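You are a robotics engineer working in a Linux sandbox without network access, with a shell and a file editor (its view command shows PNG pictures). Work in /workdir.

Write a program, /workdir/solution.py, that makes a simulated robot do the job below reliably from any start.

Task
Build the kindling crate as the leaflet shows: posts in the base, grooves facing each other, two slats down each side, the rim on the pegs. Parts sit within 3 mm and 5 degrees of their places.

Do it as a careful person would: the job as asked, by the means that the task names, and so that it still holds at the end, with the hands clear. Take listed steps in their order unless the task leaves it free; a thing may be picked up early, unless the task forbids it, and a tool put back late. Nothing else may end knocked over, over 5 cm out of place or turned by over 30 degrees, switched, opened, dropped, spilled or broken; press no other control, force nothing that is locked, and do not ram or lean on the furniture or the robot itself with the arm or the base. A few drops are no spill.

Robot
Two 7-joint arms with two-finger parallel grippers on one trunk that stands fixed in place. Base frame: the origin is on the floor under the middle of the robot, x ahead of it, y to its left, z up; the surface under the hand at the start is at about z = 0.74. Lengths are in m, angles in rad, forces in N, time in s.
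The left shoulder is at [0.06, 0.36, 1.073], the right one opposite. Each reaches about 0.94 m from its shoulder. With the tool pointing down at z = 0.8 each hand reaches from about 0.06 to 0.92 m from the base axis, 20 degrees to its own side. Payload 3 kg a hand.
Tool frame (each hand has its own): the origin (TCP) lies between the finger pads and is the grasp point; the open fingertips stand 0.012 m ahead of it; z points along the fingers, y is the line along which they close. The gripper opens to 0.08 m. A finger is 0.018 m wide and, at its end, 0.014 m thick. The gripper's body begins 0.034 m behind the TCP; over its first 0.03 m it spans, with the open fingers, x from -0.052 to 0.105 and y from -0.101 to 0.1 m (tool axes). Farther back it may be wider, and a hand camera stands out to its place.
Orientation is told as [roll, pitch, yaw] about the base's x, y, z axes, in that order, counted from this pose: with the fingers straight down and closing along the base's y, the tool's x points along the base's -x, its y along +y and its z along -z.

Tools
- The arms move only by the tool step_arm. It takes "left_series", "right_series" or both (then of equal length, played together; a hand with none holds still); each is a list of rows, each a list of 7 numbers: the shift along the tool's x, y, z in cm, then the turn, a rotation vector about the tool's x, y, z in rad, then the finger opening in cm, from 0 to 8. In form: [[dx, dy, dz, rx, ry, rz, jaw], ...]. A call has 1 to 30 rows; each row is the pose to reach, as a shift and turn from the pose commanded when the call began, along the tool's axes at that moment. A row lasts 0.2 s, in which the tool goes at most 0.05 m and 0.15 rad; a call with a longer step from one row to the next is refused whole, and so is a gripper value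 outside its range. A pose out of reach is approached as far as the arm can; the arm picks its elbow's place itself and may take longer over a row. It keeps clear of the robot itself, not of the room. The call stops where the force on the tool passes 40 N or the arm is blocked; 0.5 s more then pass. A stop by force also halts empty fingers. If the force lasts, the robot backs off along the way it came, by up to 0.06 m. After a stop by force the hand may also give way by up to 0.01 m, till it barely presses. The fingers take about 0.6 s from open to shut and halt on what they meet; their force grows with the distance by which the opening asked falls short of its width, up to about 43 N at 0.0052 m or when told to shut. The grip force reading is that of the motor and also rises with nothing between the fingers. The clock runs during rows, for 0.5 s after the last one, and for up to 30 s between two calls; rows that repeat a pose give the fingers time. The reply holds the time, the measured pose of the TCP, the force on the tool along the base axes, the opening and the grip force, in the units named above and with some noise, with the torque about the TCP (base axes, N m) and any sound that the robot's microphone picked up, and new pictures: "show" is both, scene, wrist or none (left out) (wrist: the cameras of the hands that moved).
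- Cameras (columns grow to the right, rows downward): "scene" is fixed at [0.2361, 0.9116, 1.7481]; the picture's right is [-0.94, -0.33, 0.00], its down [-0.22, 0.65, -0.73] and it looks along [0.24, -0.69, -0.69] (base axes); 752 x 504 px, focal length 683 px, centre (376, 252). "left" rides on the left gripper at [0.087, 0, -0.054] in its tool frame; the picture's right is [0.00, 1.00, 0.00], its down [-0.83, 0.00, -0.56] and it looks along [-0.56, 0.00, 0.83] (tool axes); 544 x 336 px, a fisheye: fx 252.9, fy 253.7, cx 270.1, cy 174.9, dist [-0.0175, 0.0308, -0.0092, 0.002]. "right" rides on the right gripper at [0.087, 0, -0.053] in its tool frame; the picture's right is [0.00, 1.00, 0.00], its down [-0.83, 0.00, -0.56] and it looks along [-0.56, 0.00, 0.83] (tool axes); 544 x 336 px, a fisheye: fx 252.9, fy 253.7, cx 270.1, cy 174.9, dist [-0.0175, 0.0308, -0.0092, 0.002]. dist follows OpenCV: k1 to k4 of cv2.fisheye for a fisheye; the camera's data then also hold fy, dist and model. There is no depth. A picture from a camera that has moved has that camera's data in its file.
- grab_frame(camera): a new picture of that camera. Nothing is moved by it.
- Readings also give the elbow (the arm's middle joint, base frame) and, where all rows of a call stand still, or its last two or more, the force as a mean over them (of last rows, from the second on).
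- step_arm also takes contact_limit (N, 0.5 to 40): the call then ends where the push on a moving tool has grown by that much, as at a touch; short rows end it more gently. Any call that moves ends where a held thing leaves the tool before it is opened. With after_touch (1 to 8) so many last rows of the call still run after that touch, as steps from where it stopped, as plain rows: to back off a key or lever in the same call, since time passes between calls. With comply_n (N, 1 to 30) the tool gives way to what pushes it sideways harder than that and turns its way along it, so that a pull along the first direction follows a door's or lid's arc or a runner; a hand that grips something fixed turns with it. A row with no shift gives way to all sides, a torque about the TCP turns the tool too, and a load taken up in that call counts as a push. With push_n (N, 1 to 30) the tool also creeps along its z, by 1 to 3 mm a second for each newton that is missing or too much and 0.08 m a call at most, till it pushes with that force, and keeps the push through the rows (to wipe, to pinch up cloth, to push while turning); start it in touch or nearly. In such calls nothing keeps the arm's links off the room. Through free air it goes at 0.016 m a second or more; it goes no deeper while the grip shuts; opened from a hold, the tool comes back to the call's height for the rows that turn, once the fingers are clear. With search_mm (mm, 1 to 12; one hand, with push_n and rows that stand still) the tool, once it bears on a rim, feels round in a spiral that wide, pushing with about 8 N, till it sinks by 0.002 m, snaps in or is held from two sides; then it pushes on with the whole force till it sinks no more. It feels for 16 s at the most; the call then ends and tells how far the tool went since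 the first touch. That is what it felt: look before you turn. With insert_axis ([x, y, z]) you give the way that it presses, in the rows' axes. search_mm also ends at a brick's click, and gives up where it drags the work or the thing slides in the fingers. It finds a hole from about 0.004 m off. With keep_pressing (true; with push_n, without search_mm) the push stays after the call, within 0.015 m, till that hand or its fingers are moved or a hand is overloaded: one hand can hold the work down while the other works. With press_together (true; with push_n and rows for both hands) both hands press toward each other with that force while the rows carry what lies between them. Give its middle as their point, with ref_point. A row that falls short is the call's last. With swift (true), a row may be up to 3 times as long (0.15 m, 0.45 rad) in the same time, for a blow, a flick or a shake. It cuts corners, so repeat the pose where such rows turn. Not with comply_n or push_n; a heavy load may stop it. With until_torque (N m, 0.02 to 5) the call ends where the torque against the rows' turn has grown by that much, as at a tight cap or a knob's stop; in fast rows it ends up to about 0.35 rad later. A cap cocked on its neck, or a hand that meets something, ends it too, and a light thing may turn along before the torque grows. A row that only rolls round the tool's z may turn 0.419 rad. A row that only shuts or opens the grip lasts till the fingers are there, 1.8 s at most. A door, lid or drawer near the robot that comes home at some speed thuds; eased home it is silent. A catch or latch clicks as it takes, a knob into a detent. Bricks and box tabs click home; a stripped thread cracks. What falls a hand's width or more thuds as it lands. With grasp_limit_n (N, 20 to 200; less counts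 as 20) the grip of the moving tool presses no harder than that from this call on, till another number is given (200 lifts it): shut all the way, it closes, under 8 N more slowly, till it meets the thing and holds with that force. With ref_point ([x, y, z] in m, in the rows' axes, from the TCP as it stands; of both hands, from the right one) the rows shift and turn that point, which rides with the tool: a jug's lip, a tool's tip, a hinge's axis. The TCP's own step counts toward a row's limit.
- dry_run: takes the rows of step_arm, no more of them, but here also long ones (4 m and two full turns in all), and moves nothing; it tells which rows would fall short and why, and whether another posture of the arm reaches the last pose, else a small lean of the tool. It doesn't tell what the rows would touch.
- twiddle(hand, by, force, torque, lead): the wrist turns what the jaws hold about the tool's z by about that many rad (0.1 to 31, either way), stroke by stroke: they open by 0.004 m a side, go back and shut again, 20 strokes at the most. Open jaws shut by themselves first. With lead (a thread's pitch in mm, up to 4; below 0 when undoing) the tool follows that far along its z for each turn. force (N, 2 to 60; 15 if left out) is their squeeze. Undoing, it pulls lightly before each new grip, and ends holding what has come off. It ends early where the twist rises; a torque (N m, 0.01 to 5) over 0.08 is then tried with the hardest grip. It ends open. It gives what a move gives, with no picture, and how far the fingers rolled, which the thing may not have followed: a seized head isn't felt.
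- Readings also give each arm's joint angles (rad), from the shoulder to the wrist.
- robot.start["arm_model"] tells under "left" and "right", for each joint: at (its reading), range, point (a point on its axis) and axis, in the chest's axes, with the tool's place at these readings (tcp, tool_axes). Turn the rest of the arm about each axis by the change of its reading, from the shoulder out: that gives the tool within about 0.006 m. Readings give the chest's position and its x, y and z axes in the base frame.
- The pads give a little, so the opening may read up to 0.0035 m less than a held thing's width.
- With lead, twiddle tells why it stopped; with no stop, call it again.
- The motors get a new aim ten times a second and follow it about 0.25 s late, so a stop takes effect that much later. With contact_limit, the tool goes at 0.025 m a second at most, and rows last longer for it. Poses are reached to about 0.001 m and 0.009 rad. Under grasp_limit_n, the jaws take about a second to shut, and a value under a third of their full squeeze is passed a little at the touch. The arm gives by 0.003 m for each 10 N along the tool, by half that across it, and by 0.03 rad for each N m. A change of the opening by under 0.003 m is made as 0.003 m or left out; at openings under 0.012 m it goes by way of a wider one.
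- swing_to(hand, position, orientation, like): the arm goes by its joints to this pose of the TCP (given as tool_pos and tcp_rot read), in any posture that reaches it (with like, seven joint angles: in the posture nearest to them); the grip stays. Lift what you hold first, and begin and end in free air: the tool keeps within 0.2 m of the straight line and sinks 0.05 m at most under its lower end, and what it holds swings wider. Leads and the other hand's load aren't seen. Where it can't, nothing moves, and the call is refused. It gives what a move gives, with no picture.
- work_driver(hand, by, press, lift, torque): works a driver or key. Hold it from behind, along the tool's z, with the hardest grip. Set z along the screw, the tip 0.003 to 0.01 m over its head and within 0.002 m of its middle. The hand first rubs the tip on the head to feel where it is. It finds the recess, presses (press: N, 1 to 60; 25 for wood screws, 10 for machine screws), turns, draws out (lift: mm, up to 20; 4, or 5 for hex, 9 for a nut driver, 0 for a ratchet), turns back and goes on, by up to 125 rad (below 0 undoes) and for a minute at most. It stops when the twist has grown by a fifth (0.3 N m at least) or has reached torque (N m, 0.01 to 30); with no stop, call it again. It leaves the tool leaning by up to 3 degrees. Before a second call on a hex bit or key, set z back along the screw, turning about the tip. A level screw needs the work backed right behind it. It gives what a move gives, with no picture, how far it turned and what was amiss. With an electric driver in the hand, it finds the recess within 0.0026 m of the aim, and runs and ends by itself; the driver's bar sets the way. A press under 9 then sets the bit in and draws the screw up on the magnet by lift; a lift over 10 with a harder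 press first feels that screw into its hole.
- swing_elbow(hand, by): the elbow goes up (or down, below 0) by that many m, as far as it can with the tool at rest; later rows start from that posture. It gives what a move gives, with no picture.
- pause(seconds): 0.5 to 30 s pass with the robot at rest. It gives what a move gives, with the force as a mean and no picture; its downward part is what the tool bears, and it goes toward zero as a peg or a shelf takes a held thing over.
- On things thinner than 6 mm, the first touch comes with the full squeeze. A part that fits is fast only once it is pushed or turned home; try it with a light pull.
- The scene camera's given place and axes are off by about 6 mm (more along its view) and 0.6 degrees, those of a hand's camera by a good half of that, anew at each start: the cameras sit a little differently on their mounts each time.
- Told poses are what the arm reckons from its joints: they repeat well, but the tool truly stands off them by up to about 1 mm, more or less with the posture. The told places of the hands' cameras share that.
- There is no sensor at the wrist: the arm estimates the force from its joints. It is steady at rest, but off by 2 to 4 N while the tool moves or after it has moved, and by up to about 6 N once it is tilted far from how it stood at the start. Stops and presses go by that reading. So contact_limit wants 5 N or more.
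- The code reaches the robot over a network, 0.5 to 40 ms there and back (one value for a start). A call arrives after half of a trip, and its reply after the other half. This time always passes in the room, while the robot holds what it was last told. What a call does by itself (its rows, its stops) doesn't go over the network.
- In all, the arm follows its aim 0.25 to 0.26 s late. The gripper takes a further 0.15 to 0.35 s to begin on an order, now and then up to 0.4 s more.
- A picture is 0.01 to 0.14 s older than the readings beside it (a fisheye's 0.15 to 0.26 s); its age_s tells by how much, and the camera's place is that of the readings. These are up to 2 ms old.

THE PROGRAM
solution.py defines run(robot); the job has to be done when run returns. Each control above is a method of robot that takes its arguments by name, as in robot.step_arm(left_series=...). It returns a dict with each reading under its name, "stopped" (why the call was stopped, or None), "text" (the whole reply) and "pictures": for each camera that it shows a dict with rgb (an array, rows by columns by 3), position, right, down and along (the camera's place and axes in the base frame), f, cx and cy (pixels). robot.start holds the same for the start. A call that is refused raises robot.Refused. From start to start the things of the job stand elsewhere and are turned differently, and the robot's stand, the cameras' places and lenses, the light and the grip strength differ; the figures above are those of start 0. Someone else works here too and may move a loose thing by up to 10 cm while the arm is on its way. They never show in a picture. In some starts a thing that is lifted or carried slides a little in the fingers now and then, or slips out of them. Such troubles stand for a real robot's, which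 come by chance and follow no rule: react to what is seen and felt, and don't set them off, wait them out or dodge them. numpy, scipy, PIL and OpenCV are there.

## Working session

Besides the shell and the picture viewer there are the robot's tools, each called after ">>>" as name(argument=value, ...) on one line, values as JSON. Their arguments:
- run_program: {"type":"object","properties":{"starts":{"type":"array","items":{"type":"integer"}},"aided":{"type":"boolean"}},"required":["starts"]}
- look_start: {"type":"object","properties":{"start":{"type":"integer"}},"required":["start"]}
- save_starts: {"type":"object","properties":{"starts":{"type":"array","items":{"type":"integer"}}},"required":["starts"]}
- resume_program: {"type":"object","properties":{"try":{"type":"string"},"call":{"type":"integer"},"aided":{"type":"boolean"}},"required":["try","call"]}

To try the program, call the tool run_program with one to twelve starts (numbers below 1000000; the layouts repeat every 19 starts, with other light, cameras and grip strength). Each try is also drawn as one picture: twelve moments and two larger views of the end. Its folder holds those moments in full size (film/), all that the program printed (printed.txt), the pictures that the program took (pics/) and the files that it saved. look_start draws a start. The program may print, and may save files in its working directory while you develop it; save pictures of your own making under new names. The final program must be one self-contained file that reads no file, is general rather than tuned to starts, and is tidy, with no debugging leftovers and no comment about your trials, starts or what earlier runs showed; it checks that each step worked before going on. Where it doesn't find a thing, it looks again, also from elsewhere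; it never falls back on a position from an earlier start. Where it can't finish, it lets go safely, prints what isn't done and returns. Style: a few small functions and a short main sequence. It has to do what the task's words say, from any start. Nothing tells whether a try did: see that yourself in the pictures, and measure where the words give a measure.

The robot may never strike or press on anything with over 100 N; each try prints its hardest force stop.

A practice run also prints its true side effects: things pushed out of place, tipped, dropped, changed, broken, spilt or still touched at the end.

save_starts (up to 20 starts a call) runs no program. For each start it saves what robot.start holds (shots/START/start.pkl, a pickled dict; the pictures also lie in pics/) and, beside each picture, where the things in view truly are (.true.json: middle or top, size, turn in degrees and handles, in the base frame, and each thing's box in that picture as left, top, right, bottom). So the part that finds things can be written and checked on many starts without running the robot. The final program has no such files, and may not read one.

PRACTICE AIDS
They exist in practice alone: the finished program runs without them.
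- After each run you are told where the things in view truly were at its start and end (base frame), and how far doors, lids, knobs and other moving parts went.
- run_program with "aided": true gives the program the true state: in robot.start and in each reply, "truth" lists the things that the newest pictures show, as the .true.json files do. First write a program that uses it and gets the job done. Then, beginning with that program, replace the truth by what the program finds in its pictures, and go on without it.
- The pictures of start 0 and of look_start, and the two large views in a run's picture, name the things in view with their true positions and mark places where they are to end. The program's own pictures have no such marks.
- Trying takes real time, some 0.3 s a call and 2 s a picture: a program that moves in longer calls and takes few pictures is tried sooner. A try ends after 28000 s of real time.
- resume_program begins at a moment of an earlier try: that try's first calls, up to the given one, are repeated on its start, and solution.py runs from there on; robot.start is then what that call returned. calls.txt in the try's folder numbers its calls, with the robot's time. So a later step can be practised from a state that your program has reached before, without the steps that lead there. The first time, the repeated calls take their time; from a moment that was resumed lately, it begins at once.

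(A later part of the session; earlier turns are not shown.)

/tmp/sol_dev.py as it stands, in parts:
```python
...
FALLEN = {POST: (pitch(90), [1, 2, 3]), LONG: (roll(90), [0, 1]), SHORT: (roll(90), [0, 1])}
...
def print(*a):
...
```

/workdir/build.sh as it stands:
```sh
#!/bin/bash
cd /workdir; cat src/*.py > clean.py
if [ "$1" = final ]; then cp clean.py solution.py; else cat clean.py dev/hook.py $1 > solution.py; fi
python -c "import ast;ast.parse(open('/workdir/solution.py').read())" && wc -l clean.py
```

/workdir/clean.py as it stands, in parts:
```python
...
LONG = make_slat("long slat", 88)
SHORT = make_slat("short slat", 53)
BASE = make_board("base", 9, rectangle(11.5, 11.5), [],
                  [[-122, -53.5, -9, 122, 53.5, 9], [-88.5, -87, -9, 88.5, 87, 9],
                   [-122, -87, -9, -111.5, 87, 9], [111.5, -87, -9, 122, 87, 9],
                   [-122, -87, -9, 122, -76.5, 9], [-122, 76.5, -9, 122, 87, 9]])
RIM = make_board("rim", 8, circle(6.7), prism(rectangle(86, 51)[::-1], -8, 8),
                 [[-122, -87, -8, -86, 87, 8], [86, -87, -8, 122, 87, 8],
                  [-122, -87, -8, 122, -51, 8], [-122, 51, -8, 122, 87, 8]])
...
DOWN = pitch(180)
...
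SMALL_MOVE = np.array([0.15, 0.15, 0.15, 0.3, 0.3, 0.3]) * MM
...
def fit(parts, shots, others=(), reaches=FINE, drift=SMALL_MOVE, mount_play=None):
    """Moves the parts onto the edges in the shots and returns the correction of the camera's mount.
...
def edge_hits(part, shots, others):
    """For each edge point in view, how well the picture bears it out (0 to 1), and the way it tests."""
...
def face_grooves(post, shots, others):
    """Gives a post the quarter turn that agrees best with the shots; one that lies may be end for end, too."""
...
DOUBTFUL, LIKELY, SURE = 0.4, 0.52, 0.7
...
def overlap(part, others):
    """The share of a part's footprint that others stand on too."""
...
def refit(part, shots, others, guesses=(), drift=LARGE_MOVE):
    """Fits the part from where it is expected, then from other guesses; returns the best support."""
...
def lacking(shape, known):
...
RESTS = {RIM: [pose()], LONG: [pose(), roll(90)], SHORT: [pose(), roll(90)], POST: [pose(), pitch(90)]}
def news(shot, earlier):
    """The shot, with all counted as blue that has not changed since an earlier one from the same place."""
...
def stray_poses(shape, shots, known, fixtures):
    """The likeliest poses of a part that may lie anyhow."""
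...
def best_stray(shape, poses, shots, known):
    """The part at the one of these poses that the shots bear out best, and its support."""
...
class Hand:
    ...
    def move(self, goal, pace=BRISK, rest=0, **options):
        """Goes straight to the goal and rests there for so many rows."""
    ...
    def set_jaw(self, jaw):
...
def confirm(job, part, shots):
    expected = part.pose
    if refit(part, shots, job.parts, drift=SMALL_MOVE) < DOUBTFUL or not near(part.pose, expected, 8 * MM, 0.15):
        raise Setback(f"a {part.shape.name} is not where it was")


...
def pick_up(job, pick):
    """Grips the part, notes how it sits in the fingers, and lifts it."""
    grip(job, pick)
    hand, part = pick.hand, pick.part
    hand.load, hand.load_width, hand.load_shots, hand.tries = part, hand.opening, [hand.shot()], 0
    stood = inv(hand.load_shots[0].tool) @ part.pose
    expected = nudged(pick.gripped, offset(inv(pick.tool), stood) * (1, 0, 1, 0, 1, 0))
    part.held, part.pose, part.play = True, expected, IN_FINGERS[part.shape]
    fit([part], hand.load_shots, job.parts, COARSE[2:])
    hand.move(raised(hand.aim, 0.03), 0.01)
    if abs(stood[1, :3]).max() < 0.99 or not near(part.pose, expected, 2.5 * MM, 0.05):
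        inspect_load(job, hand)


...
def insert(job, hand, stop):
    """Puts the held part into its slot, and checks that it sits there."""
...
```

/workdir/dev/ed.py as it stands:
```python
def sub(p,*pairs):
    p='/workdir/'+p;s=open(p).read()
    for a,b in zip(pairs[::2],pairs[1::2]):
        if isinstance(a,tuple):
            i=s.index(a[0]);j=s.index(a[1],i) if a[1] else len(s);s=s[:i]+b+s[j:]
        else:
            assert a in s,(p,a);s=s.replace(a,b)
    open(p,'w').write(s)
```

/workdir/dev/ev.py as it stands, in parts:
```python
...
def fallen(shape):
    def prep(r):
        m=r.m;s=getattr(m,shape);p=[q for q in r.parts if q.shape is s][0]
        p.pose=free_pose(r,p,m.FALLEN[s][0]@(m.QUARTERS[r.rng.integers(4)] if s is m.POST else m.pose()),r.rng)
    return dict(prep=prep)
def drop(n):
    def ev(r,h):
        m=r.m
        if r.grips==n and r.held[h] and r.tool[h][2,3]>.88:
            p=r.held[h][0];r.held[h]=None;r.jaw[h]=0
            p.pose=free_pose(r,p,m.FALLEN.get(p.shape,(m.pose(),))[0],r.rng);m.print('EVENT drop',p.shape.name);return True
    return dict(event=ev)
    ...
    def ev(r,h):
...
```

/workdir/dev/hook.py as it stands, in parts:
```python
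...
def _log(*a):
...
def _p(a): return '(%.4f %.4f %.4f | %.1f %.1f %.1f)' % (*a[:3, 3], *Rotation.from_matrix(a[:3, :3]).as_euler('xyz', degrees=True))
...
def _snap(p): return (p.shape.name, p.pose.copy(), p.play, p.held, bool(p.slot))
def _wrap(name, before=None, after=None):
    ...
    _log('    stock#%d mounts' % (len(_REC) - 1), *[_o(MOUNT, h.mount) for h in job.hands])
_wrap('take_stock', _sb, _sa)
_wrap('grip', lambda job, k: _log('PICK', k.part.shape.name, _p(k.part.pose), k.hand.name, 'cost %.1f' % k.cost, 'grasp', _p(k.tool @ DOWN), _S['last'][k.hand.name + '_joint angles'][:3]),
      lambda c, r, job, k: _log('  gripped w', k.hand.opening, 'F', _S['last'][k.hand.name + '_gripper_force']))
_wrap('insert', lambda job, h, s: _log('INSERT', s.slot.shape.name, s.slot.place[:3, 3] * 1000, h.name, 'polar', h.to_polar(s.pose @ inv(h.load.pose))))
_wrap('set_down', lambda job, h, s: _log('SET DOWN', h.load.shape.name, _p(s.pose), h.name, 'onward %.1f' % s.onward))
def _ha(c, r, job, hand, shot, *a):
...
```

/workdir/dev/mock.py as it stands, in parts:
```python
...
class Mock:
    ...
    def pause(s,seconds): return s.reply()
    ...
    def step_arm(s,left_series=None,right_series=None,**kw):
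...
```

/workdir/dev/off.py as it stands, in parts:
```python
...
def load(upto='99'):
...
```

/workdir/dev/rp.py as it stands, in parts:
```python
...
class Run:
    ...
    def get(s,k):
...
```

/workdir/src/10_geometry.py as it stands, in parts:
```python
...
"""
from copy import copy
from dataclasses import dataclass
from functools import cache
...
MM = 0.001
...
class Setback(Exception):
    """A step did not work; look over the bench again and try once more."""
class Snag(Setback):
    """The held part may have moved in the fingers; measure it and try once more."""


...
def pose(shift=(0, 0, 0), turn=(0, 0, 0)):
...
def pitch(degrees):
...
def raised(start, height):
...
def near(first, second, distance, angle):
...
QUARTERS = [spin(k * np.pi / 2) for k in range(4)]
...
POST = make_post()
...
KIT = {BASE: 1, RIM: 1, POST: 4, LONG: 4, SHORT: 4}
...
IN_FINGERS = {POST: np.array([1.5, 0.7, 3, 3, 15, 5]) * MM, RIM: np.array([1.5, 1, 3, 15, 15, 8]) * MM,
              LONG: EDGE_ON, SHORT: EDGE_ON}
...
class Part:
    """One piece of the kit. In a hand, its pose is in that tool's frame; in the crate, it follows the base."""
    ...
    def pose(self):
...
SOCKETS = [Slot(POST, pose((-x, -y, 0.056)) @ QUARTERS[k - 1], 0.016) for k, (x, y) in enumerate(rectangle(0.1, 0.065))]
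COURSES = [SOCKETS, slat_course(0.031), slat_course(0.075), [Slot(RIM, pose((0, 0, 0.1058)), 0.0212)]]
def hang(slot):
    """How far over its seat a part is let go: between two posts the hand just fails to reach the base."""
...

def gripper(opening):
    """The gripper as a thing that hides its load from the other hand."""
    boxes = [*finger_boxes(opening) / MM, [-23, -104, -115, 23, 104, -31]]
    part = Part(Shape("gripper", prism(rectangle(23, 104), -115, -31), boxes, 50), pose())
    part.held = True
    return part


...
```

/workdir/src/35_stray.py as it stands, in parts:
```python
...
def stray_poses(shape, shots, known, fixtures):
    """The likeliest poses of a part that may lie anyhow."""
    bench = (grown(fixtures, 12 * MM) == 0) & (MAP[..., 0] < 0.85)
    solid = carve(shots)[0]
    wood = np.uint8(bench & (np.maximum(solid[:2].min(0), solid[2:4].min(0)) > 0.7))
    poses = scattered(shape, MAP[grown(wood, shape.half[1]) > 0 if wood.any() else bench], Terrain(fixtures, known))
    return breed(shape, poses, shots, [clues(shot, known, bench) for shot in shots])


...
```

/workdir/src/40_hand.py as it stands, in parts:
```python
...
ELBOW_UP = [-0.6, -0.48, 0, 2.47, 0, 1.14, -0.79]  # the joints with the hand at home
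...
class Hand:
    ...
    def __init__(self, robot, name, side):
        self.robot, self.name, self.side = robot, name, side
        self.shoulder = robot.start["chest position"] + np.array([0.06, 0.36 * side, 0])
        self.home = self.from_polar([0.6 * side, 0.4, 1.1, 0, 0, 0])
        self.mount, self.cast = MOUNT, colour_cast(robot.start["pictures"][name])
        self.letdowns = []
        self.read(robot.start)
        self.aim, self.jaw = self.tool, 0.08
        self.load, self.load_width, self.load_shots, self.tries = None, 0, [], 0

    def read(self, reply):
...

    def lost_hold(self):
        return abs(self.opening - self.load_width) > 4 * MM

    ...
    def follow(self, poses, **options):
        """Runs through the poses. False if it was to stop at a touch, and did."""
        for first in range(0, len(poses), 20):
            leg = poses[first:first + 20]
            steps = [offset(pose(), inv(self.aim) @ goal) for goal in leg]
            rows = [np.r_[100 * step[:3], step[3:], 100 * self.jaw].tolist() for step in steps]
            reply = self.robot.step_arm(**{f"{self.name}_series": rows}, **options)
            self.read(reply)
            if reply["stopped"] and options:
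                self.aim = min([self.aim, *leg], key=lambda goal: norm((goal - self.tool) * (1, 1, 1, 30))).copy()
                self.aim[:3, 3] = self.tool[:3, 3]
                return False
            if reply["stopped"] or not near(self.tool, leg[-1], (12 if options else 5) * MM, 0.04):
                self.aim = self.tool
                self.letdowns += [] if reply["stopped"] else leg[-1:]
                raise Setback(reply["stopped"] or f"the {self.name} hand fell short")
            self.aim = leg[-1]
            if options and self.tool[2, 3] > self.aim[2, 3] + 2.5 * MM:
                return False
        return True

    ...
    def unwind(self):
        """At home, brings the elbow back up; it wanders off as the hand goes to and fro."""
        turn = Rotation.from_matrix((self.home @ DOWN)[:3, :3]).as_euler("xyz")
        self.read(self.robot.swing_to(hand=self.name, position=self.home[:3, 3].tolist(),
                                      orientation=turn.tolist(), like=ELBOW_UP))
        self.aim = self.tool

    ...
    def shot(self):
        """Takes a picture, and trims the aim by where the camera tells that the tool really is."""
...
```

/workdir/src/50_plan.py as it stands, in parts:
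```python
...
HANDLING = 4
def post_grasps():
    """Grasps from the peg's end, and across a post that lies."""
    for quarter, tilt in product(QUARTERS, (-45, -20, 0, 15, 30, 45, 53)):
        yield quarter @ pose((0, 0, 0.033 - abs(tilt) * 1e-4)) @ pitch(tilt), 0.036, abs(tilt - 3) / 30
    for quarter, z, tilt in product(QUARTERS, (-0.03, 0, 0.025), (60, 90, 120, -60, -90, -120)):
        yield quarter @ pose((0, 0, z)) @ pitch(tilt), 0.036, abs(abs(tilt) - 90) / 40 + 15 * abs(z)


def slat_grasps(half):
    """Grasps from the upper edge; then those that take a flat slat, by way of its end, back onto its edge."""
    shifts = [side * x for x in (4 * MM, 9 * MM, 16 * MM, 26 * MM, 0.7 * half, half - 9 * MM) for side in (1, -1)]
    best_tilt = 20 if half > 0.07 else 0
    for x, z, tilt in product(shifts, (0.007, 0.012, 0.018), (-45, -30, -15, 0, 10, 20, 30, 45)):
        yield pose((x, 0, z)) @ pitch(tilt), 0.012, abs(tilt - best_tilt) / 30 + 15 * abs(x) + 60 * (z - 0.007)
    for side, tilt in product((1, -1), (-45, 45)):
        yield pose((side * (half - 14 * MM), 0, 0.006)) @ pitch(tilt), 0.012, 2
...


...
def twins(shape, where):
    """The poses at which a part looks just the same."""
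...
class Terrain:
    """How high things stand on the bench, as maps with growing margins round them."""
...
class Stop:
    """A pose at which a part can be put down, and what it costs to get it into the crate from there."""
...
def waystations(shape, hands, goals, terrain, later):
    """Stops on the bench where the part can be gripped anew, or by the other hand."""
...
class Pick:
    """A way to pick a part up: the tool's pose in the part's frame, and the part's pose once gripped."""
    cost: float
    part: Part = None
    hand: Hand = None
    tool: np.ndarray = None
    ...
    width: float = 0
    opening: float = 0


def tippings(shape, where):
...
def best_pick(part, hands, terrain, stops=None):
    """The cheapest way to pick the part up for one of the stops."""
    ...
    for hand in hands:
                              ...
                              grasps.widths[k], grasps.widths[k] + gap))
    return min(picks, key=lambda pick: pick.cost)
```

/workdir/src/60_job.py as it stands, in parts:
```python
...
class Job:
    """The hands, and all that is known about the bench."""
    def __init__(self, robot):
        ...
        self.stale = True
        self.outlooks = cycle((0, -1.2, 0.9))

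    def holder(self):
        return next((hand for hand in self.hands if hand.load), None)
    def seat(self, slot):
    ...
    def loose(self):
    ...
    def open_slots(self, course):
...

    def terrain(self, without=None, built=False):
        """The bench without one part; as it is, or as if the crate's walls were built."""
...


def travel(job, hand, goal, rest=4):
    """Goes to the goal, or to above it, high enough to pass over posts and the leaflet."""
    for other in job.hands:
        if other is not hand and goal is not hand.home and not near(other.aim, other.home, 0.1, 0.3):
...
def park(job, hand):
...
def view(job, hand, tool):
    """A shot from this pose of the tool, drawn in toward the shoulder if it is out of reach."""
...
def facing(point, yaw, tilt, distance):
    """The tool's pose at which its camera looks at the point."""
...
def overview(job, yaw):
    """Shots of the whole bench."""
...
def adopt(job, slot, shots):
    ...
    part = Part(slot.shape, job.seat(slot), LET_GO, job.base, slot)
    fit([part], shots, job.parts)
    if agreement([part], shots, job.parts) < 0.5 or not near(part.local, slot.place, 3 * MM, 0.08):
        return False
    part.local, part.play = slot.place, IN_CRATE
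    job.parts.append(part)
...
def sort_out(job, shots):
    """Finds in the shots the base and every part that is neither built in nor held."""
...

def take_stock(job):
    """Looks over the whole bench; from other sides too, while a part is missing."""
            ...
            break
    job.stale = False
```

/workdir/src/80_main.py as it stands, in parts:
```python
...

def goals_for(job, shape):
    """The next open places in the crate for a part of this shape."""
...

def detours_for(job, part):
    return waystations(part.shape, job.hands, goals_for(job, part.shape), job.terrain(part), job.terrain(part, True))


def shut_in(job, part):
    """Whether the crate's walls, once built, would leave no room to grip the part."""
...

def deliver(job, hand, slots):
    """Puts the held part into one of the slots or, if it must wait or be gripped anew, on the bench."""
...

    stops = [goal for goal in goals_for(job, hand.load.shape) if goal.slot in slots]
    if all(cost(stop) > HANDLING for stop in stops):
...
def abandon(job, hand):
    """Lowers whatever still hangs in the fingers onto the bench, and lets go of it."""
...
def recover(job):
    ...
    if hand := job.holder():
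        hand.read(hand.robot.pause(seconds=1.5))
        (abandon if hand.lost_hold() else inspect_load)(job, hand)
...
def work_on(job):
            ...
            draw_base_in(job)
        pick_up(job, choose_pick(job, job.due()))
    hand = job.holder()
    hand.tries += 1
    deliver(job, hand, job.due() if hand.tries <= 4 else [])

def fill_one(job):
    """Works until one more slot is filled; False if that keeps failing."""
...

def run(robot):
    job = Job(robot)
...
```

```bash
cd /workdir && python - <<'E'
import sys; sys.path.insert(0,'dev')
from ed import sub
sub('src/10_geometry.py','"""The held part may have moved in the fingers; measure it and try once more."""','"""A step did not work, but the bench is as it was; measure any held part and try once more."""',
 'from copy import copy\n','from contextlib import suppress\nfrom copy import copy\n')
sub('src/40_hand.py',
 "self.load, self.load_width, self.load_shots, self.tries = None, 0, [], 0","self.load, self.load_width, self.load_shots, self.tries_left = None, 0, [], 0",
 "    def lost_hold(self):",'''    def order(self, control, **arguments):
        """Calls one of the robot's controls and takes its readings; returns why it stopped, if it did."""
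        try:
            reply = control(**arguments)
        except self.robot.Refused as refusal:
            raise Setback(refusal) from None
        self.read(reply)
        return reply["stopped"]

    def lost_hold(self):''',
 '''            reply = self.robot.step_arm(**{f"{self.name}_series": rows}, **options)
            self.read(reply)
            if reply["stopped"] and options:''','''            stopped = self.order(self.robot.step_arm, **{f"{self.name}_series": rows}, **options)
            if stopped and options:''',
 '''if reply["stopped"] or not near''','if stopped or not near',
 '''[] if reply["stopped"] else''','[] if stopped else',
 '''raise Setback(reply["stopped"] or''','raise Setback(stopped or',
 ('        self.read(self.robot.swing_to','        self.aim = self.tool\n\n    def set_jaw'),'''        with suppress(Setback):
            self.order(self.robot.swing_to, hand=self.name, position=self.home[:3, 3].tolist(),
                       orientation=turn.tolist(), like=ELBOW_UP)
''')
sub('src/50_plan.py',
 ('    for quarter, z, tilt in product(QUARTERS, (-0.03','\n\ndef slat_grasps'),'''    for quarter, z, tilt, back in product(QUARTERS, (-0.03, 0, 0.025), (60, 90, 120, -60, -90, -120), (0, 0.015)):
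        where = quarter @ pose((np.sign(tilt) * back, 0, z))
        yield where @ pitch(tilt), 0.036, abs(abs(tilt) - 90) / 40 + 15 * abs(z) + 100 * back
''',
 '''    opening: float = 0
''','''    opening: float = 0
    tries: int = 4
''')
sub('src/60_job.py',
 "        self.outlooks = cycle((0, -1.2, 0.9))\n","        self.outlooks = cycle((0, -1.2, 0.9))\n        self.first_look = []\n",
 ('    def terrain(self, without=None','\n\ndef travel'),'''    def terrain(self, *without, built=False):
        """The bench without some parts; as it is, or as if the crate's walls were built."""
        return Terrain(self.fixtures, [part for part in self.parts if part not in without] + self.walls() * built)
''',
 ('def take_stock','    job.stale = False'),'''def track_down(job, shape, shots):
    """Seeks a part that fell, and looks at the likeliest place from nearby; tells if it is there."""
    poses = stray_poses(shape, [news(shot, job.first_look) for shot in shots], job.parts, job.fixtures)
    spot = poses[0, :3, 3]
    hand = job.hands[int(spot[1] < 0)]
    close_ups = [view(job, hand, facing(spot, yaw * hand.side, 17, 0.26)) for yaw in (-1.7, -0.4, 0.9)]
    part, share = best_stray(shape, poses, shots + close_ups, job.parts)
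    if share > LIKELY:
        job.parts.append(part)
    return share > LIKELY


def take_stock(job):
    """Looks over the whole bench; from other sides too, while a part is missing."""
    for _ in range(3):
        shots = overview(job, next(job.outlooks))
        sort_out(job, shots)
        for shape in RESTS:
            while job.first_look and lacking(shape, job.parts) and track_down(job, shape, shots):
                print(f"Found a {shape.name} that had fallen.")
        job.first_look = job.first_look or shots
        if len(job.parts) == sum(KIT.values()):
            break
''',
 ('    if refit(part, shots, job.parts, drift=SMALL_MOVE) < DOUBTFUL','\n\ndef grip'),'''    if refit(part, shots, job.parts, drift=SMALL_MOVE) < DOUBTFUL or not near(part.pose, expected, 8 * MM, np.inf):
        raise Setback(f"a {part.shape.name} is not where it was")
    if not near(part.pose, expected, 8 * MM, 0.15):
        raise Snag(f"a {part.shape.name} is turned otherwise than it seemed")
''',
 "hand.load, hand.load_width, hand.load_shots, hand.tries = part, hand.opening, [hand.shot()], 0","hand.load, hand.load_width, hand.load_shots, hand.tries_left = part, hand.opening, [hand.shot()], pick.tries",
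 "    part.held, part.pose, part.play = True, expected, IN_FINGERS[part.shape]","    part.base, part.slot, part.held, part.play, part.pose = None, None, True, IN_FINGERS[part.shape], expected")
sub('src/80_main.py',
 "    return waystations(part.shape, job.hands, goals_for(job, part.shape), job.terrain(part), job.terrain(part, True))",
 "    goals = goals_for(job, part.shape)\n    return waystations(part.shape, job.hands, goals, job.terrain(part), job.terrain(part, built=True))",
 ('def shut_in','def deliver'),'''def in_the_way(job, part):
    """Whether the part lies on the base, or the crate's walls, once built, would leave no room to grip it."""
    walls = Terrain(job.fixtures, [job.base, *job.walls()])
    shut_in = part.shape is not POST and not np.isfinite(best_pick(part, job.hands, walls).cost)
    return shut_in or overlap(part, [job.base]) > 0.15


def cheapest(job, parts, stops_for):
    picks = [best_pick(part, job.hands, job.terrain(part), stops_for(job, part)) for part in parts]
    return min([Pick(np.inf), *picks])


def make_room(job, parts):
    """A pick of a part that keeps the hands from one of these, to set it aside."""
    movable = job.loose() + [part for part in job.parts if part.slot and job.due()[0] in SOCKETS]
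    blockers = {other for part, other in product(parts, movable) if near(part.pose, other.pose, 0.2, np.inf)
                and np.isfinite(best_pick(part, job.hands, job.terrain(part, other)).cost)}
    return replace(cheapest(job, blockers - set(parts), detours_for), tries=0)


def picks_in_turn(job):
    """First for any part that is in the way; then for the one that is the easiest to bring to an open slot."""
    hindering = [part for part in job.loose() if in_the_way(job, part)]
    yield cheapest(job, hindering, detours_for)
    yield make_room(job, [part for part in hindering if overlap(part, [job.base]) > 0.15])
    due = [part for part in job.loose() if any(slot.shape is part.shape for slot in job.due())]
    direct = cheapest(job, due, goals_for)
    yield direct if direct.cost < 2.5 * HANDLING else min(direct, cheapest(job, due, detours_for))
    yield make_room(job, due)


def choose_pick(job):
    for pick in picks_in_turn(job):
        if np.isfinite(pick.cost):
            return pick
    raise Setback("no part that is needed can be gripped")


''',
 ('def goals_for(job, shape)','\n\ndef detours_for'),'''def goals_for(job, part):
    """The next open places in the crate that suit the part."""
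    courses = ([slot for slot in job.open_slots(course) if slot.shape is part.shape] for course in COURSES)
    return [Stop(where, 0, slot) for slot in next(filter(None, courses))
            for where in twins(part.shape, raised(job.seat(slot), hang(slot)))]
''',
 "goals = goals_for(job, part.shape)\n    return waystations(part.shape, job.hands, goals,","return waystations(part.shape, job.hands, goals_for(job, part),",
 "goals_for(job, hand.load.shape)","goals_for(job, hand.load)",
 "hand.read(hand.robot.pause(seconds=1.5))","hand.order(hand.robot.pause, seconds=1.5)",
 "choose_pick(job, job.due())","choose_pick(job)",
 '''    hand.tries += 1
    deliver(job, hand, job.due() if hand.tries <= 4 else [])''','''    hand.tries_left -= 1
    deliver(job, hand, job.due() if hand.tries_left >= 0 else [])''',
 ('def run(robot)',''),'''def withdraw(job, hand):
    """Lets go of anything that the hand still holds, and takes it clear of the crate."""
    for _ in range(3):
        with suppress(Setback):
            if hand.load:
                abandon(job, hand)
            return park(job, hand)


def run(robot):
    job = Job(robot)
    while job.due() and fill_one(job):
        pass
    for hand in job.hands:
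        withdraw(job, hand)
    undone = [slot.shape.name for course in COURSES for slot in job.open_slots(course)]
    print(f"Not done; still to be built in: {', '.join(undone)}." if undone else "The crate is built.")
''')
sub('src/10_geometry.py','from dataclasses import dataclass','from dataclasses import dataclass, replace')
sub('src/50_plan.py',"    tries: int = 4\n","    tries: int = 4\n\n    def __lt__(self, other):\n        return self.cost < other.cost\n","    return min(picks, key=lambda pick: pick.cost)","    return min(picks)")
sub('dev/ev.py',"m.FALLEN[s][0]","m.RESTS[s][-1]","m.FALLEN.get(p.shape,(m.pose(),))[0]","m.RESTS[p.shape][-1]")
E
./build.sh; cd dev; cat > gr.py <<'E'
from rp import *
m=load()
for d in sorted(glob.glob('/workdir/runs/018_*')):
    r=Run(os.path.basename(d),m);o=[]
    for k,x in enumerate(r.rec):
        if x['kind']=='adopt' and x['part'][0]=='post':
            p,shots,oth=r.get(k);p.play=m.LET_GO;m.fit([p],shots,oth)
            sc=[(m.edge_hits(m.Part(m.POST,p.pose@q),shots,oth)[0]-.55).sum() for q in m.QUARTERS]
            o.append('%d:%.0f/%.0f'%(len(shots),sc[0],max(sc[1:])))
    print(d[-2:],*o)
E
export OMP_NUM_THREADS=1; python gr.py
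```

```text
1530 clean.py
21 2:127/80 2:141/85 2:91/54 2:123/77
23 2:123/69 2:127/78 2:132/95 2:93/75
24 2:128/93 2:130/71 2:123/84
26 2:113/83 2:133/82 2:148/99 2:105/66
27 2:90/48
28 2:101/64 2:96/55 2:116/60 2:144/101
29 2:90/49 2:113/75 2:149/99 2:112/56
30 2:172/121 2:120/81 2:168/107 2:118/63
32 2:171/118 2:129/78 2:110/65 2:170/124
33 2:110/67 2:98/57 2:146/89 2:94/52
35 2:130/97 2:148/118 2:137/79 2:58/35
36 2:113/74 2:143/107 2:152/112 2:116/85Traceback (most recent call last):
  File "<stdin>", line 37, in <module>
  File "/workdir/dev/ed.py", line 5, in sub
    i=s.index(a[0]);j=s.index(a[1],i) if a[1] else len(s);s=s[:i]+b+s[j:]
ValueError: substring not found
```

```bash
cd /workdir && grep -n "^# ----" src/*.py | cut -c1-30,85-; python - <<'E'
import sys; sys.path.insert(0,'dev')
from ed import sub
sub('src/60_job.py',
 "        self.outlooks = cycle((0, -1.2, 0.9))\n","        self.outlooks = cycle((0, -1.2, 0.9))\n        self.first_look = []\n",
 ('    def terrain(self, without=None','\n\ndef travel'),'''    def terrain(self, *without, built=False):
        """The bench without some parts; as it is, or as if the crate's walls were built."""
        return Terrain(self.fixtures, [part for part in self.parts if part not in without] + self.walls() * built)
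''',
 "    fit([part], shots, job.parts)\n    if agreement","    fit([part], shots, job.parts)\n    if slot.shape is POST:\n        face_grooves(part, shots, job.parts)\n    if agreement",
 ('def take_stock','    job.stale = False'),'''def track_down(job, shape, shots):
    """Seeks a part that fell, and looks at the likeliest place from nearby; tells if it is there."""
    poses = stray_poses(shape, [news(shot, job.first_look) for shot in shots], job.parts, job.fixtures)
    spot = poses[0, :3, 3]
    hand = job.hands[int(spot[1] < 0)]
    close_ups = [view(job, hand, facing(spot, yaw * hand.side, 17, 0.26)) for yaw in (-1.7, -0.4, 0.9)]
    part, share = best_stray(shape, poses, shots + close_ups, job.parts)
    if share > LIKELY:
        job.parts.append(part)
    return share > LIKELY


def take_stock(job):
    """Looks over the whole bench; from other sides too, while a part is missing."""
    for _ in range(3):
        shots = overview(job, next(job.outlooks))
        sort_out(job, shots)
        for shape in RESTS:
            while job.first_look and lacking(shape, job.parts) and track_down(job, shape, shots):
                print(f"Found a {shape.name} that had fallen.")
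        job.first_look = job.first_look or shots
        if len(job.parts) == sum(KIT.values()):
            break
''')
sub('src/70_work.py',
 ('    if refit(part, shots, job.parts, drift=SMALL_MOVE) < DOUBTFUL','\n\ndef grip'),'''    if refit(part, shots, job.parts, drift=SMALL_MOVE) < DOUBTFUL or not near(part.pose, expected, 8 * MM, np.inf):
        raise Setback(f"a {part.shape.name} is not where it was")
    if not near(part.pose, expected, 8 * MM, 0.15):
        raise Snag(f"a {part.shape.name} is turned otherwise than it seemed")
''',
 "hand.load, hand.load_width, hand.load_shots, hand.tries = part, hand.opening, [hand.shot()], 0","hand.load, hand.load_width, hand.load_shots, hand.tries_left = part, hand.opening, [hand.shot()], pick.tries",
 "    part.held, part.pose, part.play = True, expected, IN_FINGERS[part.shape]","    part.base, part.slot, part.held, part.play = None, None, True, IN_FINGERS[part.shape]\n    part.pose = expected")
sub('src/80_main.py',
 "    return waystations(part.shape, job.hands, goals_for(job, part.shape), job.terrain(part), job.terrain(part, True))",
 "    return waystations(part.shape, job.hands, goals_for(job, part), job.terrain(part), job.terrain(part, built=True))",
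 ('def shut_in','def deliver'),'''def on_base(job, part):
    return overlap(part, [job.base]) > 0.15


def shut_in(job, part):
    """Whether the crate's walls, once built, would leave no room to grip the part."""
    walls = Terrain(job.fixtures, [job.base, *job.walls()])
    return part.shape is not POST and not np.isfinite(best_pick(part, job.hands, walls).cost)


def cheapest(job, parts, stops_for):
    picks = [best_pick(part, job.hands, job.terrain(part), stops_for(job, part)) for part in parts]
    return min([Pick(np.inf), *picks])


def make_room(job, parts):
    """The pick of a part that keeps the hands from one of these, and is to be set aside."""
    movable = job.loose() + [part for part in job.parts if part.slot and job.due()[0] in SOCKETS]
    blockers = [other for part, other in product(parts, movable)
                if other is not part and near(part.pose, other.pose, 0.2, np.inf)
                and np.isfinite(best_pick(part, job.hands, job.terrain(part, other)).cost)]
    return replace(cheapest(job, blockers, detours_for), tries=0)


def picks_in_turn(job):
    """First any part that is in the way; then the one that is the easiest to bring to an open slot."""
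    litter = [part for part in job.loose() if on_base(job, part)]
    yield cheapest(job, litter + [part for part in job.loose() if shut_in(job, part)], detours_for)
    yield make_room(job, litter)
    due = [part for part in job.loose() if any(slot.shape is part.shape for slot in job.due())]
    direct = cheapest(job, due, goals_for)
    yield direct if direct.cost < 2.5 * HANDLING else min(direct, cheapest(job, due, detours_for))
    yield make_room(job, due)


def choose_pick(job):
    for pick in picks_in_turn(job):
        if np.isfinite(pick.cost):
            return pick
    raise Setback("no part that is needed can be gripped")


''',
 ('def goals_for(job, shape)','\n\ndef detours_for'),'''def goals_for(job, part):
    """The next open places in the crate that suit the part."""
    courses = ([slot for slot in job.open_slots(course) if slot.shape is part.shape] for course in COURSES)
    return [Stop(where, 0, slot) for slot in next(filter(None, courses))
            for where in twins(part.shape, raised(job.seat(slot), hang(slot)))]
''',
 "goals_for(job, hand.load.shape)","goals_for(job, hand.load)",
 "hand.read(hand.robot.pause(seconds=1.5))","hand.order(hand.robot.pause, seconds=1.5)",
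 "choose_pick(job, job.due())","choose_pick(job)",
 '''    hand.tries += 1
    deliver(job, hand, job.due() if hand.tries <= 4 else [])''','''    hand.tries_left -= 1
    deliver(job, hand, job.due() if hand.tries_left >= 0 else [])''',
 ('def run(robot)',''),'''def withdraw(job, hand):
    """Lets go of anything that the hand still holds, and takes it clear of the crate."""
    for _ in range(3):
        with suppress(Setback):
            if hand.load:
                abandon(job, hand)
            return park(job, hand)


def run(robot):
    job = Job(robot)
    while job.due() and fill_one(job):
        pass
    for hand in job.hands:
        withdraw(job, hand)
    undone = [slot.shape.name for course in COURSES for slot in job.open_slots(course)]
    print(f"Not done; still to be built in: {', '.join(undone)}." if undone else "The crate is built.")
''')
sub('dev/hook.py',"_wrap('take_stock', _sb, _sa)","""_wrap('take_stock', _sb, _sa)
def _ba(c, r, shape, poses, shots, known):
    _REC.append(dict(kind='stray', n=_S['n'], part=_snap(r[0]), out=r[0].pose, shots=[(s.id, s.hand.mount) for s in shots[-3:]], others=[_snap(o) for o in known]))
    _log('  STRAY#%d' % (len(_REC) - 1), shape.name, _p(r[0].pose), 'sup %.2f' % r[1], 'first', _p(poses[0]))
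_wrap('best_stray', None, _ba)""")
E
./build.sh; cd dev; export OMP_NUM_THREADS=1; (timeout 560 python ev.py 'drop(2)' 3 > /tmp/e1.txt 2>&1 & timeout 560 python ev.py 'drop(7)' 4 > /tmp/e2.txt 2>&1; wait); tail -n 30 /tmp/e1.txt /tmp/e2.txt
```

```text
src/10_geometry.py:33:# ---------- poses
src/10_geometry.py:108:# ---------- the parts
src/10_geometry.py:259:# ---------- the hand's drawing
src/20_vision.py:1:# ---------- pictures
src/20_vision.py:135:# ---------- fitting
src/30_find.py:1:# -----------finding the parts
src/35_stray.py:1:# ---------- finding parts that fell
src/40_hand.py:1:# -----------the hands
src/50_plan.py:1:# -----------planning
src/60_job.py:1:# ------------ooking round
src/70_work.py:1:# -----------picking up
src/70_work.py:93:# ---------- putting down
src/80_main.py:1:# -----------the order of work
1581 clean.py
==> /tmp/e1.txt <==
[41] ost recent call last):
  File "/workdir/solution.py", line 1679, in run
    try: _run(_Robot(robot))
         ~~~~^^^^^^^^^^^^^^^
  File "/workdir/solution.py", line 1576, in run
    while job.due() and fill_one(job):
                        ~~~~~~~~^^^^^
  File "/workdir/solution.py", line 1556, in fill_one
    work_on(job)
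    ~~~~~~~^^^^^
  File "/workdir/solution.py", line 1543, in work_on
    pick_up(job, choose_pick(job))
                 ~~~~~~~~~~~^^^^^
  File "/workdir/solution.py", line 1495, in choose_pick
    for pick in picks_in_turn(job):
                ~~~~~~~~~~~~~^^^^^
  File "/workdir/solution.py", line 1487, in picks_in_turn
    yield make_room(job, litter)
          ~~~~~~~~~^^^^^^^^^^^^^
  File "/workdir/solution.py", line 1480, in make_room
    return replace(cheapest(job, blockers, detours_for), tries=0)
           ^^^^^^^
NameError: name 'replace' is not defined

calls 41 pics 16 real 9 cpu 9 seated 0
== start 3 _drop2 score 0

==> /tmp/e2.txt <==
[42] ost recent call last):
  File "/workdir/solution.py", line 1679, in run
    try: _run(_Robot(robot))
         ~~~~^^^^^^^^^^^^^^^
  File "/workdir/solution.py", line 1576, in run
    while job.due() and fill_one(job):
                        ~~~~~~~~^^^^^
  File "/workdir/solution.py", line 1556, in fill_one
    work_on(job)
    ~~~~~~~^^^^^
  File "/workdir/solution.py", line 1543, in work_on
    pick_up(job, choose_pick(job))
                 ~~~~~~~~~~~^^^^^
  File "/workdir/solution.py", line 1495, in choose_pick
    for pick in picks_in_turn(job):
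                ~~~~~~~~~~~~~^^^^^
  File "/workdir/solution.py", line 1487, in picks_in_turn
    yield make_room(job, litter)
          ~~~~~~~~~^^^^^^^^^^^^^
  File "/workdir/solution.py", line 1480, in make_room
    return replace(cheapest(job, blockers, detours_for), tries=0)
           ^^^^^^^
NameError: name 'replace' is not defined

calls 42 pics 16 real 9 cpu 9 seated 0
== start 4 _drop7 score 0
```

```bash
cd /workdir && python - <<'E'
import sys; sys.path.insert(0,'dev')
from ed import sub
sub('src/10_geometry.py','from dataclasses import dataclass','from dataclasses import dataclass, replace')
sub('src/50_plan.py',"    tries: int = 4\n","    tries: int = 4\n\n    def __lt__(self, other):\n        return self.cost < other.cost\n","    return min(picks, key=lambda pick: pick.cost)","    return min(picks)")
sub('dev/ev.py',"m.FALLEN[s][0]","m.RESTS[s][-1]","m.FALLEN.get(p.shape,(m.pose(),))[0]","m.RESTS[p.shape][-1]")
E
./build.sh; cd dev; export OMP_NUM_THREADS=1; (timeout 560 python ev.py 'drop(2)' 3 5 > /tmp/e1.txt 2>&1 & timeout 560 python ev.py 'drop(7)' 4 6 > /tmp/e2.txt 2>&1; wait); tail -n 30 /tmp/e1.txt /tmp/e2.txt
```

```text
1584 clean.py
==> /tmp/e1.txt <==
/workdir/solution.py:1623: UserWarning: Gimbal lock detected. Setting third angle to zero since it is not possible to uniquely determine all angles.
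  c = before(*a, **k) if before else None
[86] EVENT drop post
[86] Trying again: lost.
[114] Found a post that had fallen.
[518] The crate is built.
calls 518 pics 146 real 87 cpu 86 seated 13
== start 3 _drop2 score 13
/workdir/solution.py:1623: UserWarning: Gimbal lock detected. Setting third angle to zero since it is not possible to uniquely determine all angles.
  c = before(*a, **k) if before else None
[77] Trying again: a post is turned otherwise than it seemed.
[89] EVENT drop post
[89] Trying again: lost.
[116] Found a post that had fallen.
[499] The crate is built.
calls 499 pics 142 real 97 cpu 96 seated 13
== start 5 _drop2 score 13

==> /tmp/e2.txt <==
[226] EVENT drop long slat
[226] Trying again: lost.
[253] Found a long slat that had fallen.
[288] Trying again: a short slat is not where it was.
[313] Trying again: a short slat is not where it was.
[499] Trying again: no part that is needed can be gripped.
[517] Trying again: no part that is needed can be gripped.
[538] Trying again: no part that is needed can be gripped.
[558] Trying again: no part that is needed can be gripped.
[577] Trying again: no part that is needed can be gripped.
[598] Trying again: no part that is needed can be gripped.
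[618] Trying again: no part that is needed can be gripped.
[637] Trying again: no part that is needed can be gripped.
[639] Not done; still to be built in: long slat, rim.
calls 639 pics 204 real 253 cpu 248 seated 11
== start 4 _drop7 score 11
/workdir/solution.py:1623: UserWarning: Gimbal lock detected. Setting third angle to zero since it is not possible to uniquely determine all angles.
  c = before(*a, **k) if before else None
[136] Trying again: a post is turned otherwise than it seemed.
[237] EVENT drop short slat
[237] Trying again: lost.
[263] Found a short slat that had fallen.
[400] MOCK load hits post [ 0.62 -0.04  0.87]
[479] Trying again: a short slat slid in the fingers.
[500] Trying again: a short slat caught on its way in.
[562] The crate is built.
calls 562 pics 157 real 103 cpu 101 seated 13
== start 6 _drop7 score 13
```

```bash
cd /workdir && grep -v -e guarded -e 'slid#' -e '  load' -e 'crate#' runs/mock4_drop7/log.txt | sed -n '/EVENT/,/^\[51[0-9]/p' | cut -c1-200 | grep -v -e 'refit#' -e gripped -e adopt | head -70; grep -B6 "turned otherwise" runs/mock5_drop2/log.txt | cut -c1-200;  grep -B12 "load hits" runs/mock6_drop7/log.txt | cut -c1-200
```

```text
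[226 308s] PRINT EVENT drop long slat
[226 309s] STOPPED lost
[226 309s] PRINT Trying again: lost.
[228 309s] TAKE STOCK from shot 68
[253 351s]   STRAY#97 long slat (0.7311 -0.0323 0.7462 | 89.9 0.0 175.3) sup 0.88 first (0.7313 -0.0323 0.7469 | 88.6 -0.1 175.2)
[253 351s] PRINT Found a long slat that had fallen.
[253 351s]     base (0.7080 0.1121 0.7490 | -0.0 -0.0 7.0) 
[253 351s]     rim (0.8269 0.4101 0.7480 | 0.0 0.0 105.0) 
[253 351s]     long slat (0.6981 -0.1468 0.7620 | 0.0 0.0 -1.0) 
[253 351s]     long slat (0.6060 -0.2869 0.7619 | 0.0 -0.0 95.0) 
[253 351s]     short slat (0.8921 -0.2506 0.7620 | -0.0 0.0 1.1) 
[253 351s]     short slat (0.8040 -0.4688 0.7620 | 0.0 -0.0 94.1) 
[253 351s]     short slat (0.5541 -0.2557 0.7619 | 0.0 0.0 88.0) 
[253 351s]     long slat (0.7311 -0.0323 0.7462 | 89.9 0.0 175.3) 
[253 351s]     stock#98 mounts [-1.4 -1.3  3.1  5.4  2.1  3.5] [ 1.7 -1.3 -2.4 -4.  -0.2  4.1]
[253 351s] PICK long slat (0.6981 -0.1468 0.7620 | 0.0 0.0 -1.0) left cost 5.4 grasp (0.0090 -0.0000 0.0120 | 0.0 20.0 180.0) [0, 0, 0]
[266 371s] INSERT long slat [ 0. 65. 31.] left polar [-0.28  0.66  0.79 -0.14  0.32  1.19]
[285 403s] PICK short slat (0.5541 -0.2557 0.7619 | 0.0 0.0 88.0) left cost 8.8 grasp (0.0160 -0.0000 0.0180 | 0.0 -0.0 180.0) [0, 0, 0]
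[288 408s] PRINT Trying again: a short slat is not where it was.
[288 408s] TAKE STOCK from shot 88
[308 443s]     base (0.7080 0.1121 0.7489 | -0.0 0.0 6.9) 
[308 443s]     rim (0.8269 0.4101 0.7479 | -0.0 -0.0 105.0) 
[308 443s]     long slat (0.6061 -0.2871 0.7620 | 0.0 0.0 95.0) 
[308 443s]     short slat (0.8915 -0.2513 0.7620 | 0.0 0.0 0.8) 
[308 443s]     short slat (0.8040 -0.4691 0.7620 | 0.0 -0.0 93.9) 
[308 443s]     short slat (0.5542 -0.2561 0.7619 | -0.0 0.0 88.0) 
[308 443s]     long slat (0.7311 -0.0323 0.7460 | 90.0 0.0 175.2) 
[308 443s]     stock#116 mounts [-1.4 -1.3  3.1  5.4  2.1  3.5] [ 1.7 -1.3 -2.4 -4.  -0.2  4.1]
[308 443s] PICK short slat (0.5542 -0.2561 0.7619 | -0.0 0.0 88.0) left cost 9.8 grasp (0.0160 -0.0000 0.0180 | 0.0 -0.0 180.0) [0, 0, 0]
[313 457s] PRINT Trying again: a short slat is not where it was.
[313 457s] TAKE STOCK from shot 97
[332 488s]     base (0.7079 0.1122 0.7489 | 0.0 -0.0 7.1) 
[332 488s]     rim (0.8270 0.4101 0.7479 | -0.0 -0.0 105.0) 
[332 488s]     long slat (0.6064 -0.2871 0.7619 | 0.0 -0.0 95.0) 
[332 488s]     short slat (0.8923 -0.2508 0.7619 | 0.0 0.0 0.9) 
[332 488s]     short slat (0.8041 -0.4689 0.7620 | -0.0 -0.0 93.7) 
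[332 488s]     short slat (0.5543 -0.2559 0.7619 | -0.0 -0.0 88.1) 
[332 488s]     long slat (0.7315 -0.0323 0.7460 | 90.0 0.0 175.3) 
[332 488s]     stock#125 mounts [-1.4 -1.3  3.1  5.4  2.1  3.5] [ 1.7 -1.3 -2.4 -4.  -0.2  4.1]
[332 488s] PICK short slat (0.8041 -0.4689 0.7620 | -0.0 -0.0 93.7) right cost 10.0 grasp (0.0040 -0.0000 0.0070 | -0.0 -0.0 0.0) [0, 0, 0]
[343 502s] SET DOWN short slat (0.4710 -0.0090 0.7620 | 0.0 0.0 0.0) right onward 5.9
[356 519s] PICK short slat (0.4712 -0.0092 0.7616 | -0.0 -0.0 -0.0) left cost 5.9 grasp (-0.0160 -0.0000 0.0120 | 0.0 -0.0 0.0) [0, 0, 0]
[369 537s] INSERT short slat [100.   0.  31.] left polar [-0.29  0.78  0.79  0.   -0.   -0.37]
[387 567s] PICK short slat (0.5543 -0.2559 0.7619 | -0.0 -0.0 88.1) right cost 4.7 grasp (-0.0040 0.0000 0.0120 | -0.0 -0.0 -0.0) [0, 0, 0]
[399 581s] INSERT short slat [-100.    0.   75.] right polar [0.69 0.71 0.84 0.   0.   0.22]
[416 605s] PICK long slat (0.6064 -0.2871 0.7619 | 0.0 -0.0 95.0) right cost 4.1 grasp (-0.0040 0.0000 0.0070 | 0.0 20.0 0.0) [0, 0, 0]
[426 615s] INSERT long slat [  0. -65.  75.] right polar [ 0.55  0.78  0.83 -0.14 -0.32  1.93]
[444 640s] PICK short slat (0.8923 -0.2508 0.7619 | 0.0 0.0 0.9) right cost 9.8 grasp (-0.0260 0.0000 0.0070 | -0.0 -15.0 -0.0) [0, 0, 0]
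[456 654s] SET DOWN short slat (0.4710 -0.0090 0.7620 | 0.0 0.0 0.0) right onward 4.8
[468 668s] PICK short slat (0.4713 -0.0093 0.7616 | -0.0 -0.0 -0.1) left cost 4.8 grasp (-0.0040 0.0000 0.0070 | -0.0 -15.0 0.0) [0, 0, 0]
[481 687s] INSERT short slat [100.   0.  75.] left polar [-0.3   0.78  0.83 -0.24 -0.11 -0.36]
[499 715s] TAKE STOCK from shot 149
[517 742s]     base (0.7080 0.1121 0.7490 | 0.0 -0.0 7.0) 
[71 109s]   crate#28 [23, 24] hits 0.99/309 [-0.1  0.  -0.   0.6  0.9 -0.2]
[71 109s]   adopt#29 True 0.85 [ 0.  -0.1 -0.4 -1.   4.7  1.7]
[71 109s] PICK post (0.4302 0.4099 0.8029 | -0.0 0.0 -38.9) left cost 4.1 grasp (-0.0000 0.0000 0.0330 | 0.0 -0.0 90.0) [0, 0, 0]
[74 115s]   refit#30 post  [25] sup 0.76 [-0.1  0.1 -0.   0.4 -0.1  0.7]
[77 117s]   refit#31 post  [25, 26] sup 0.76 [   -0.1    -0.      0.     -1.3     0.1 -1571.5]
[77 117s]   gripped w 0.05 F 0
[77 117s] PRINT Trying again: a post is turned otherwise than it seemed.
[383 548s] PICK long slat (0.3780 -0.0960 0.7619 | -0.0 -0.0 101.0) right cost 4.5 grasp (0.0040 0.0000 0.0070 | -0.0 20.0 -0.0) [0, 0, 0]
[386 553s]   refit#144 long slat  [113] sup 0.92 [-0.  -0.   0.  -0.4  0.6  0.3]
[389 556s]   refit#145 long slat  [113, 114] sup 0.92 [ 0.1  0.  -0.  -0.2 -0.  -0.6]
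[391 558s]    guarded 8 pos [0.3773, -0.0921, 0.7689] F [0, 0, 0] w 0.026000000000000002
[392 558s]   gripped w 0.012 F 0
[394 559s] INSERT long slat [  0. -65.  75.] right polar [ 0.51  0.65  0.83 -0.31  0.17  0.28]
[396 563s]   slid#146 False [115, 116] 4 [0.01 0.01 0.01]
[396 563s]      load 
[396 563s]   crate#147 [116] hits 0.86/387 [ 0.4 -0.1  0.3 -0.2 -1.8  0.5] [ 0.  0. -0.] [-0.1  0.  -2.7] [ 0.1 -0.2 -6.3] [ 0.   0.2 -4. ]
[399 566s]   slid#148 False [115, 117] 0 
[399 566s]      load 
[399 566s]   crate#149 [116, 117] hits 0.88/622 [-0.  -0.1 -0.2  0.5  0.9 -0.3] [ 0.  0. -0.] [-0.   0.2 -3.1] [-0.1 -0.   3.7] [-0.1  0.5  2.7]
[400 566s] PRINT MOCK load hits post [ 0.62 -0.04  0.87]
```

```bash
cd /workdir && sed -i 's/(MAP\[..., 0\] < 0.85)/(MAP[..., 0] < 0.93)/' src/35_stray.py && cat > dev/e6.py <<'E'


import warnings; warnings.simplefilter('ignore')
_pu = pick_up
def pick_up(job, pick):
    _pu(job, pick); h = pick.hand
    if 'rng' not in _S:
        rng = _S['rng'] = np.random.default_rng(int(h.robot.start['pictures']['scene']['position'][0] * 1e4) % 9973)
        a, b = rng.permutation(4)[:2]
        _S['plan'] = {max(a, 1): BASE, b: [LONG, SHORT, RIM][rng.integers(3)]}
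    n = sum(bool(p.slot) for p in job.parts)
    if pick.part.shape is POST and n in _S['plan']:
        over, rng = _S['plan'].pop(n), _S['rng']
        t = min((p for p in job.parts if p.shape is over), key=lambda p: norm(p.pose[:2, 3] - (.45, .2 * h.side)))
        xy = t.pose[:2, 3] + rng.uniform(-1, 1, 2) * (.06 if over in (BASE, RIM) else .03)
        view(job, h, pose((*xy, 0.85), (0, 0, rng.uniform(-1, 1))) @ pitch(18) @ DOWN)
        print('DROP over', over.name, h.tool[:3, 3])
        h.jaw = h.opening + 0.004
        a = rng.uniform(0, 6.3)
        try: h.move(pose((.05 * np.cos(a), .05 * np.sin(a), 0)) @ h.aim, .008)
        except Setback: pass
        h.set_jaw(0)
        raise Setback('forced drop')
E
./build.sh dev/e6.py
```

```text
1584 clean.py
```

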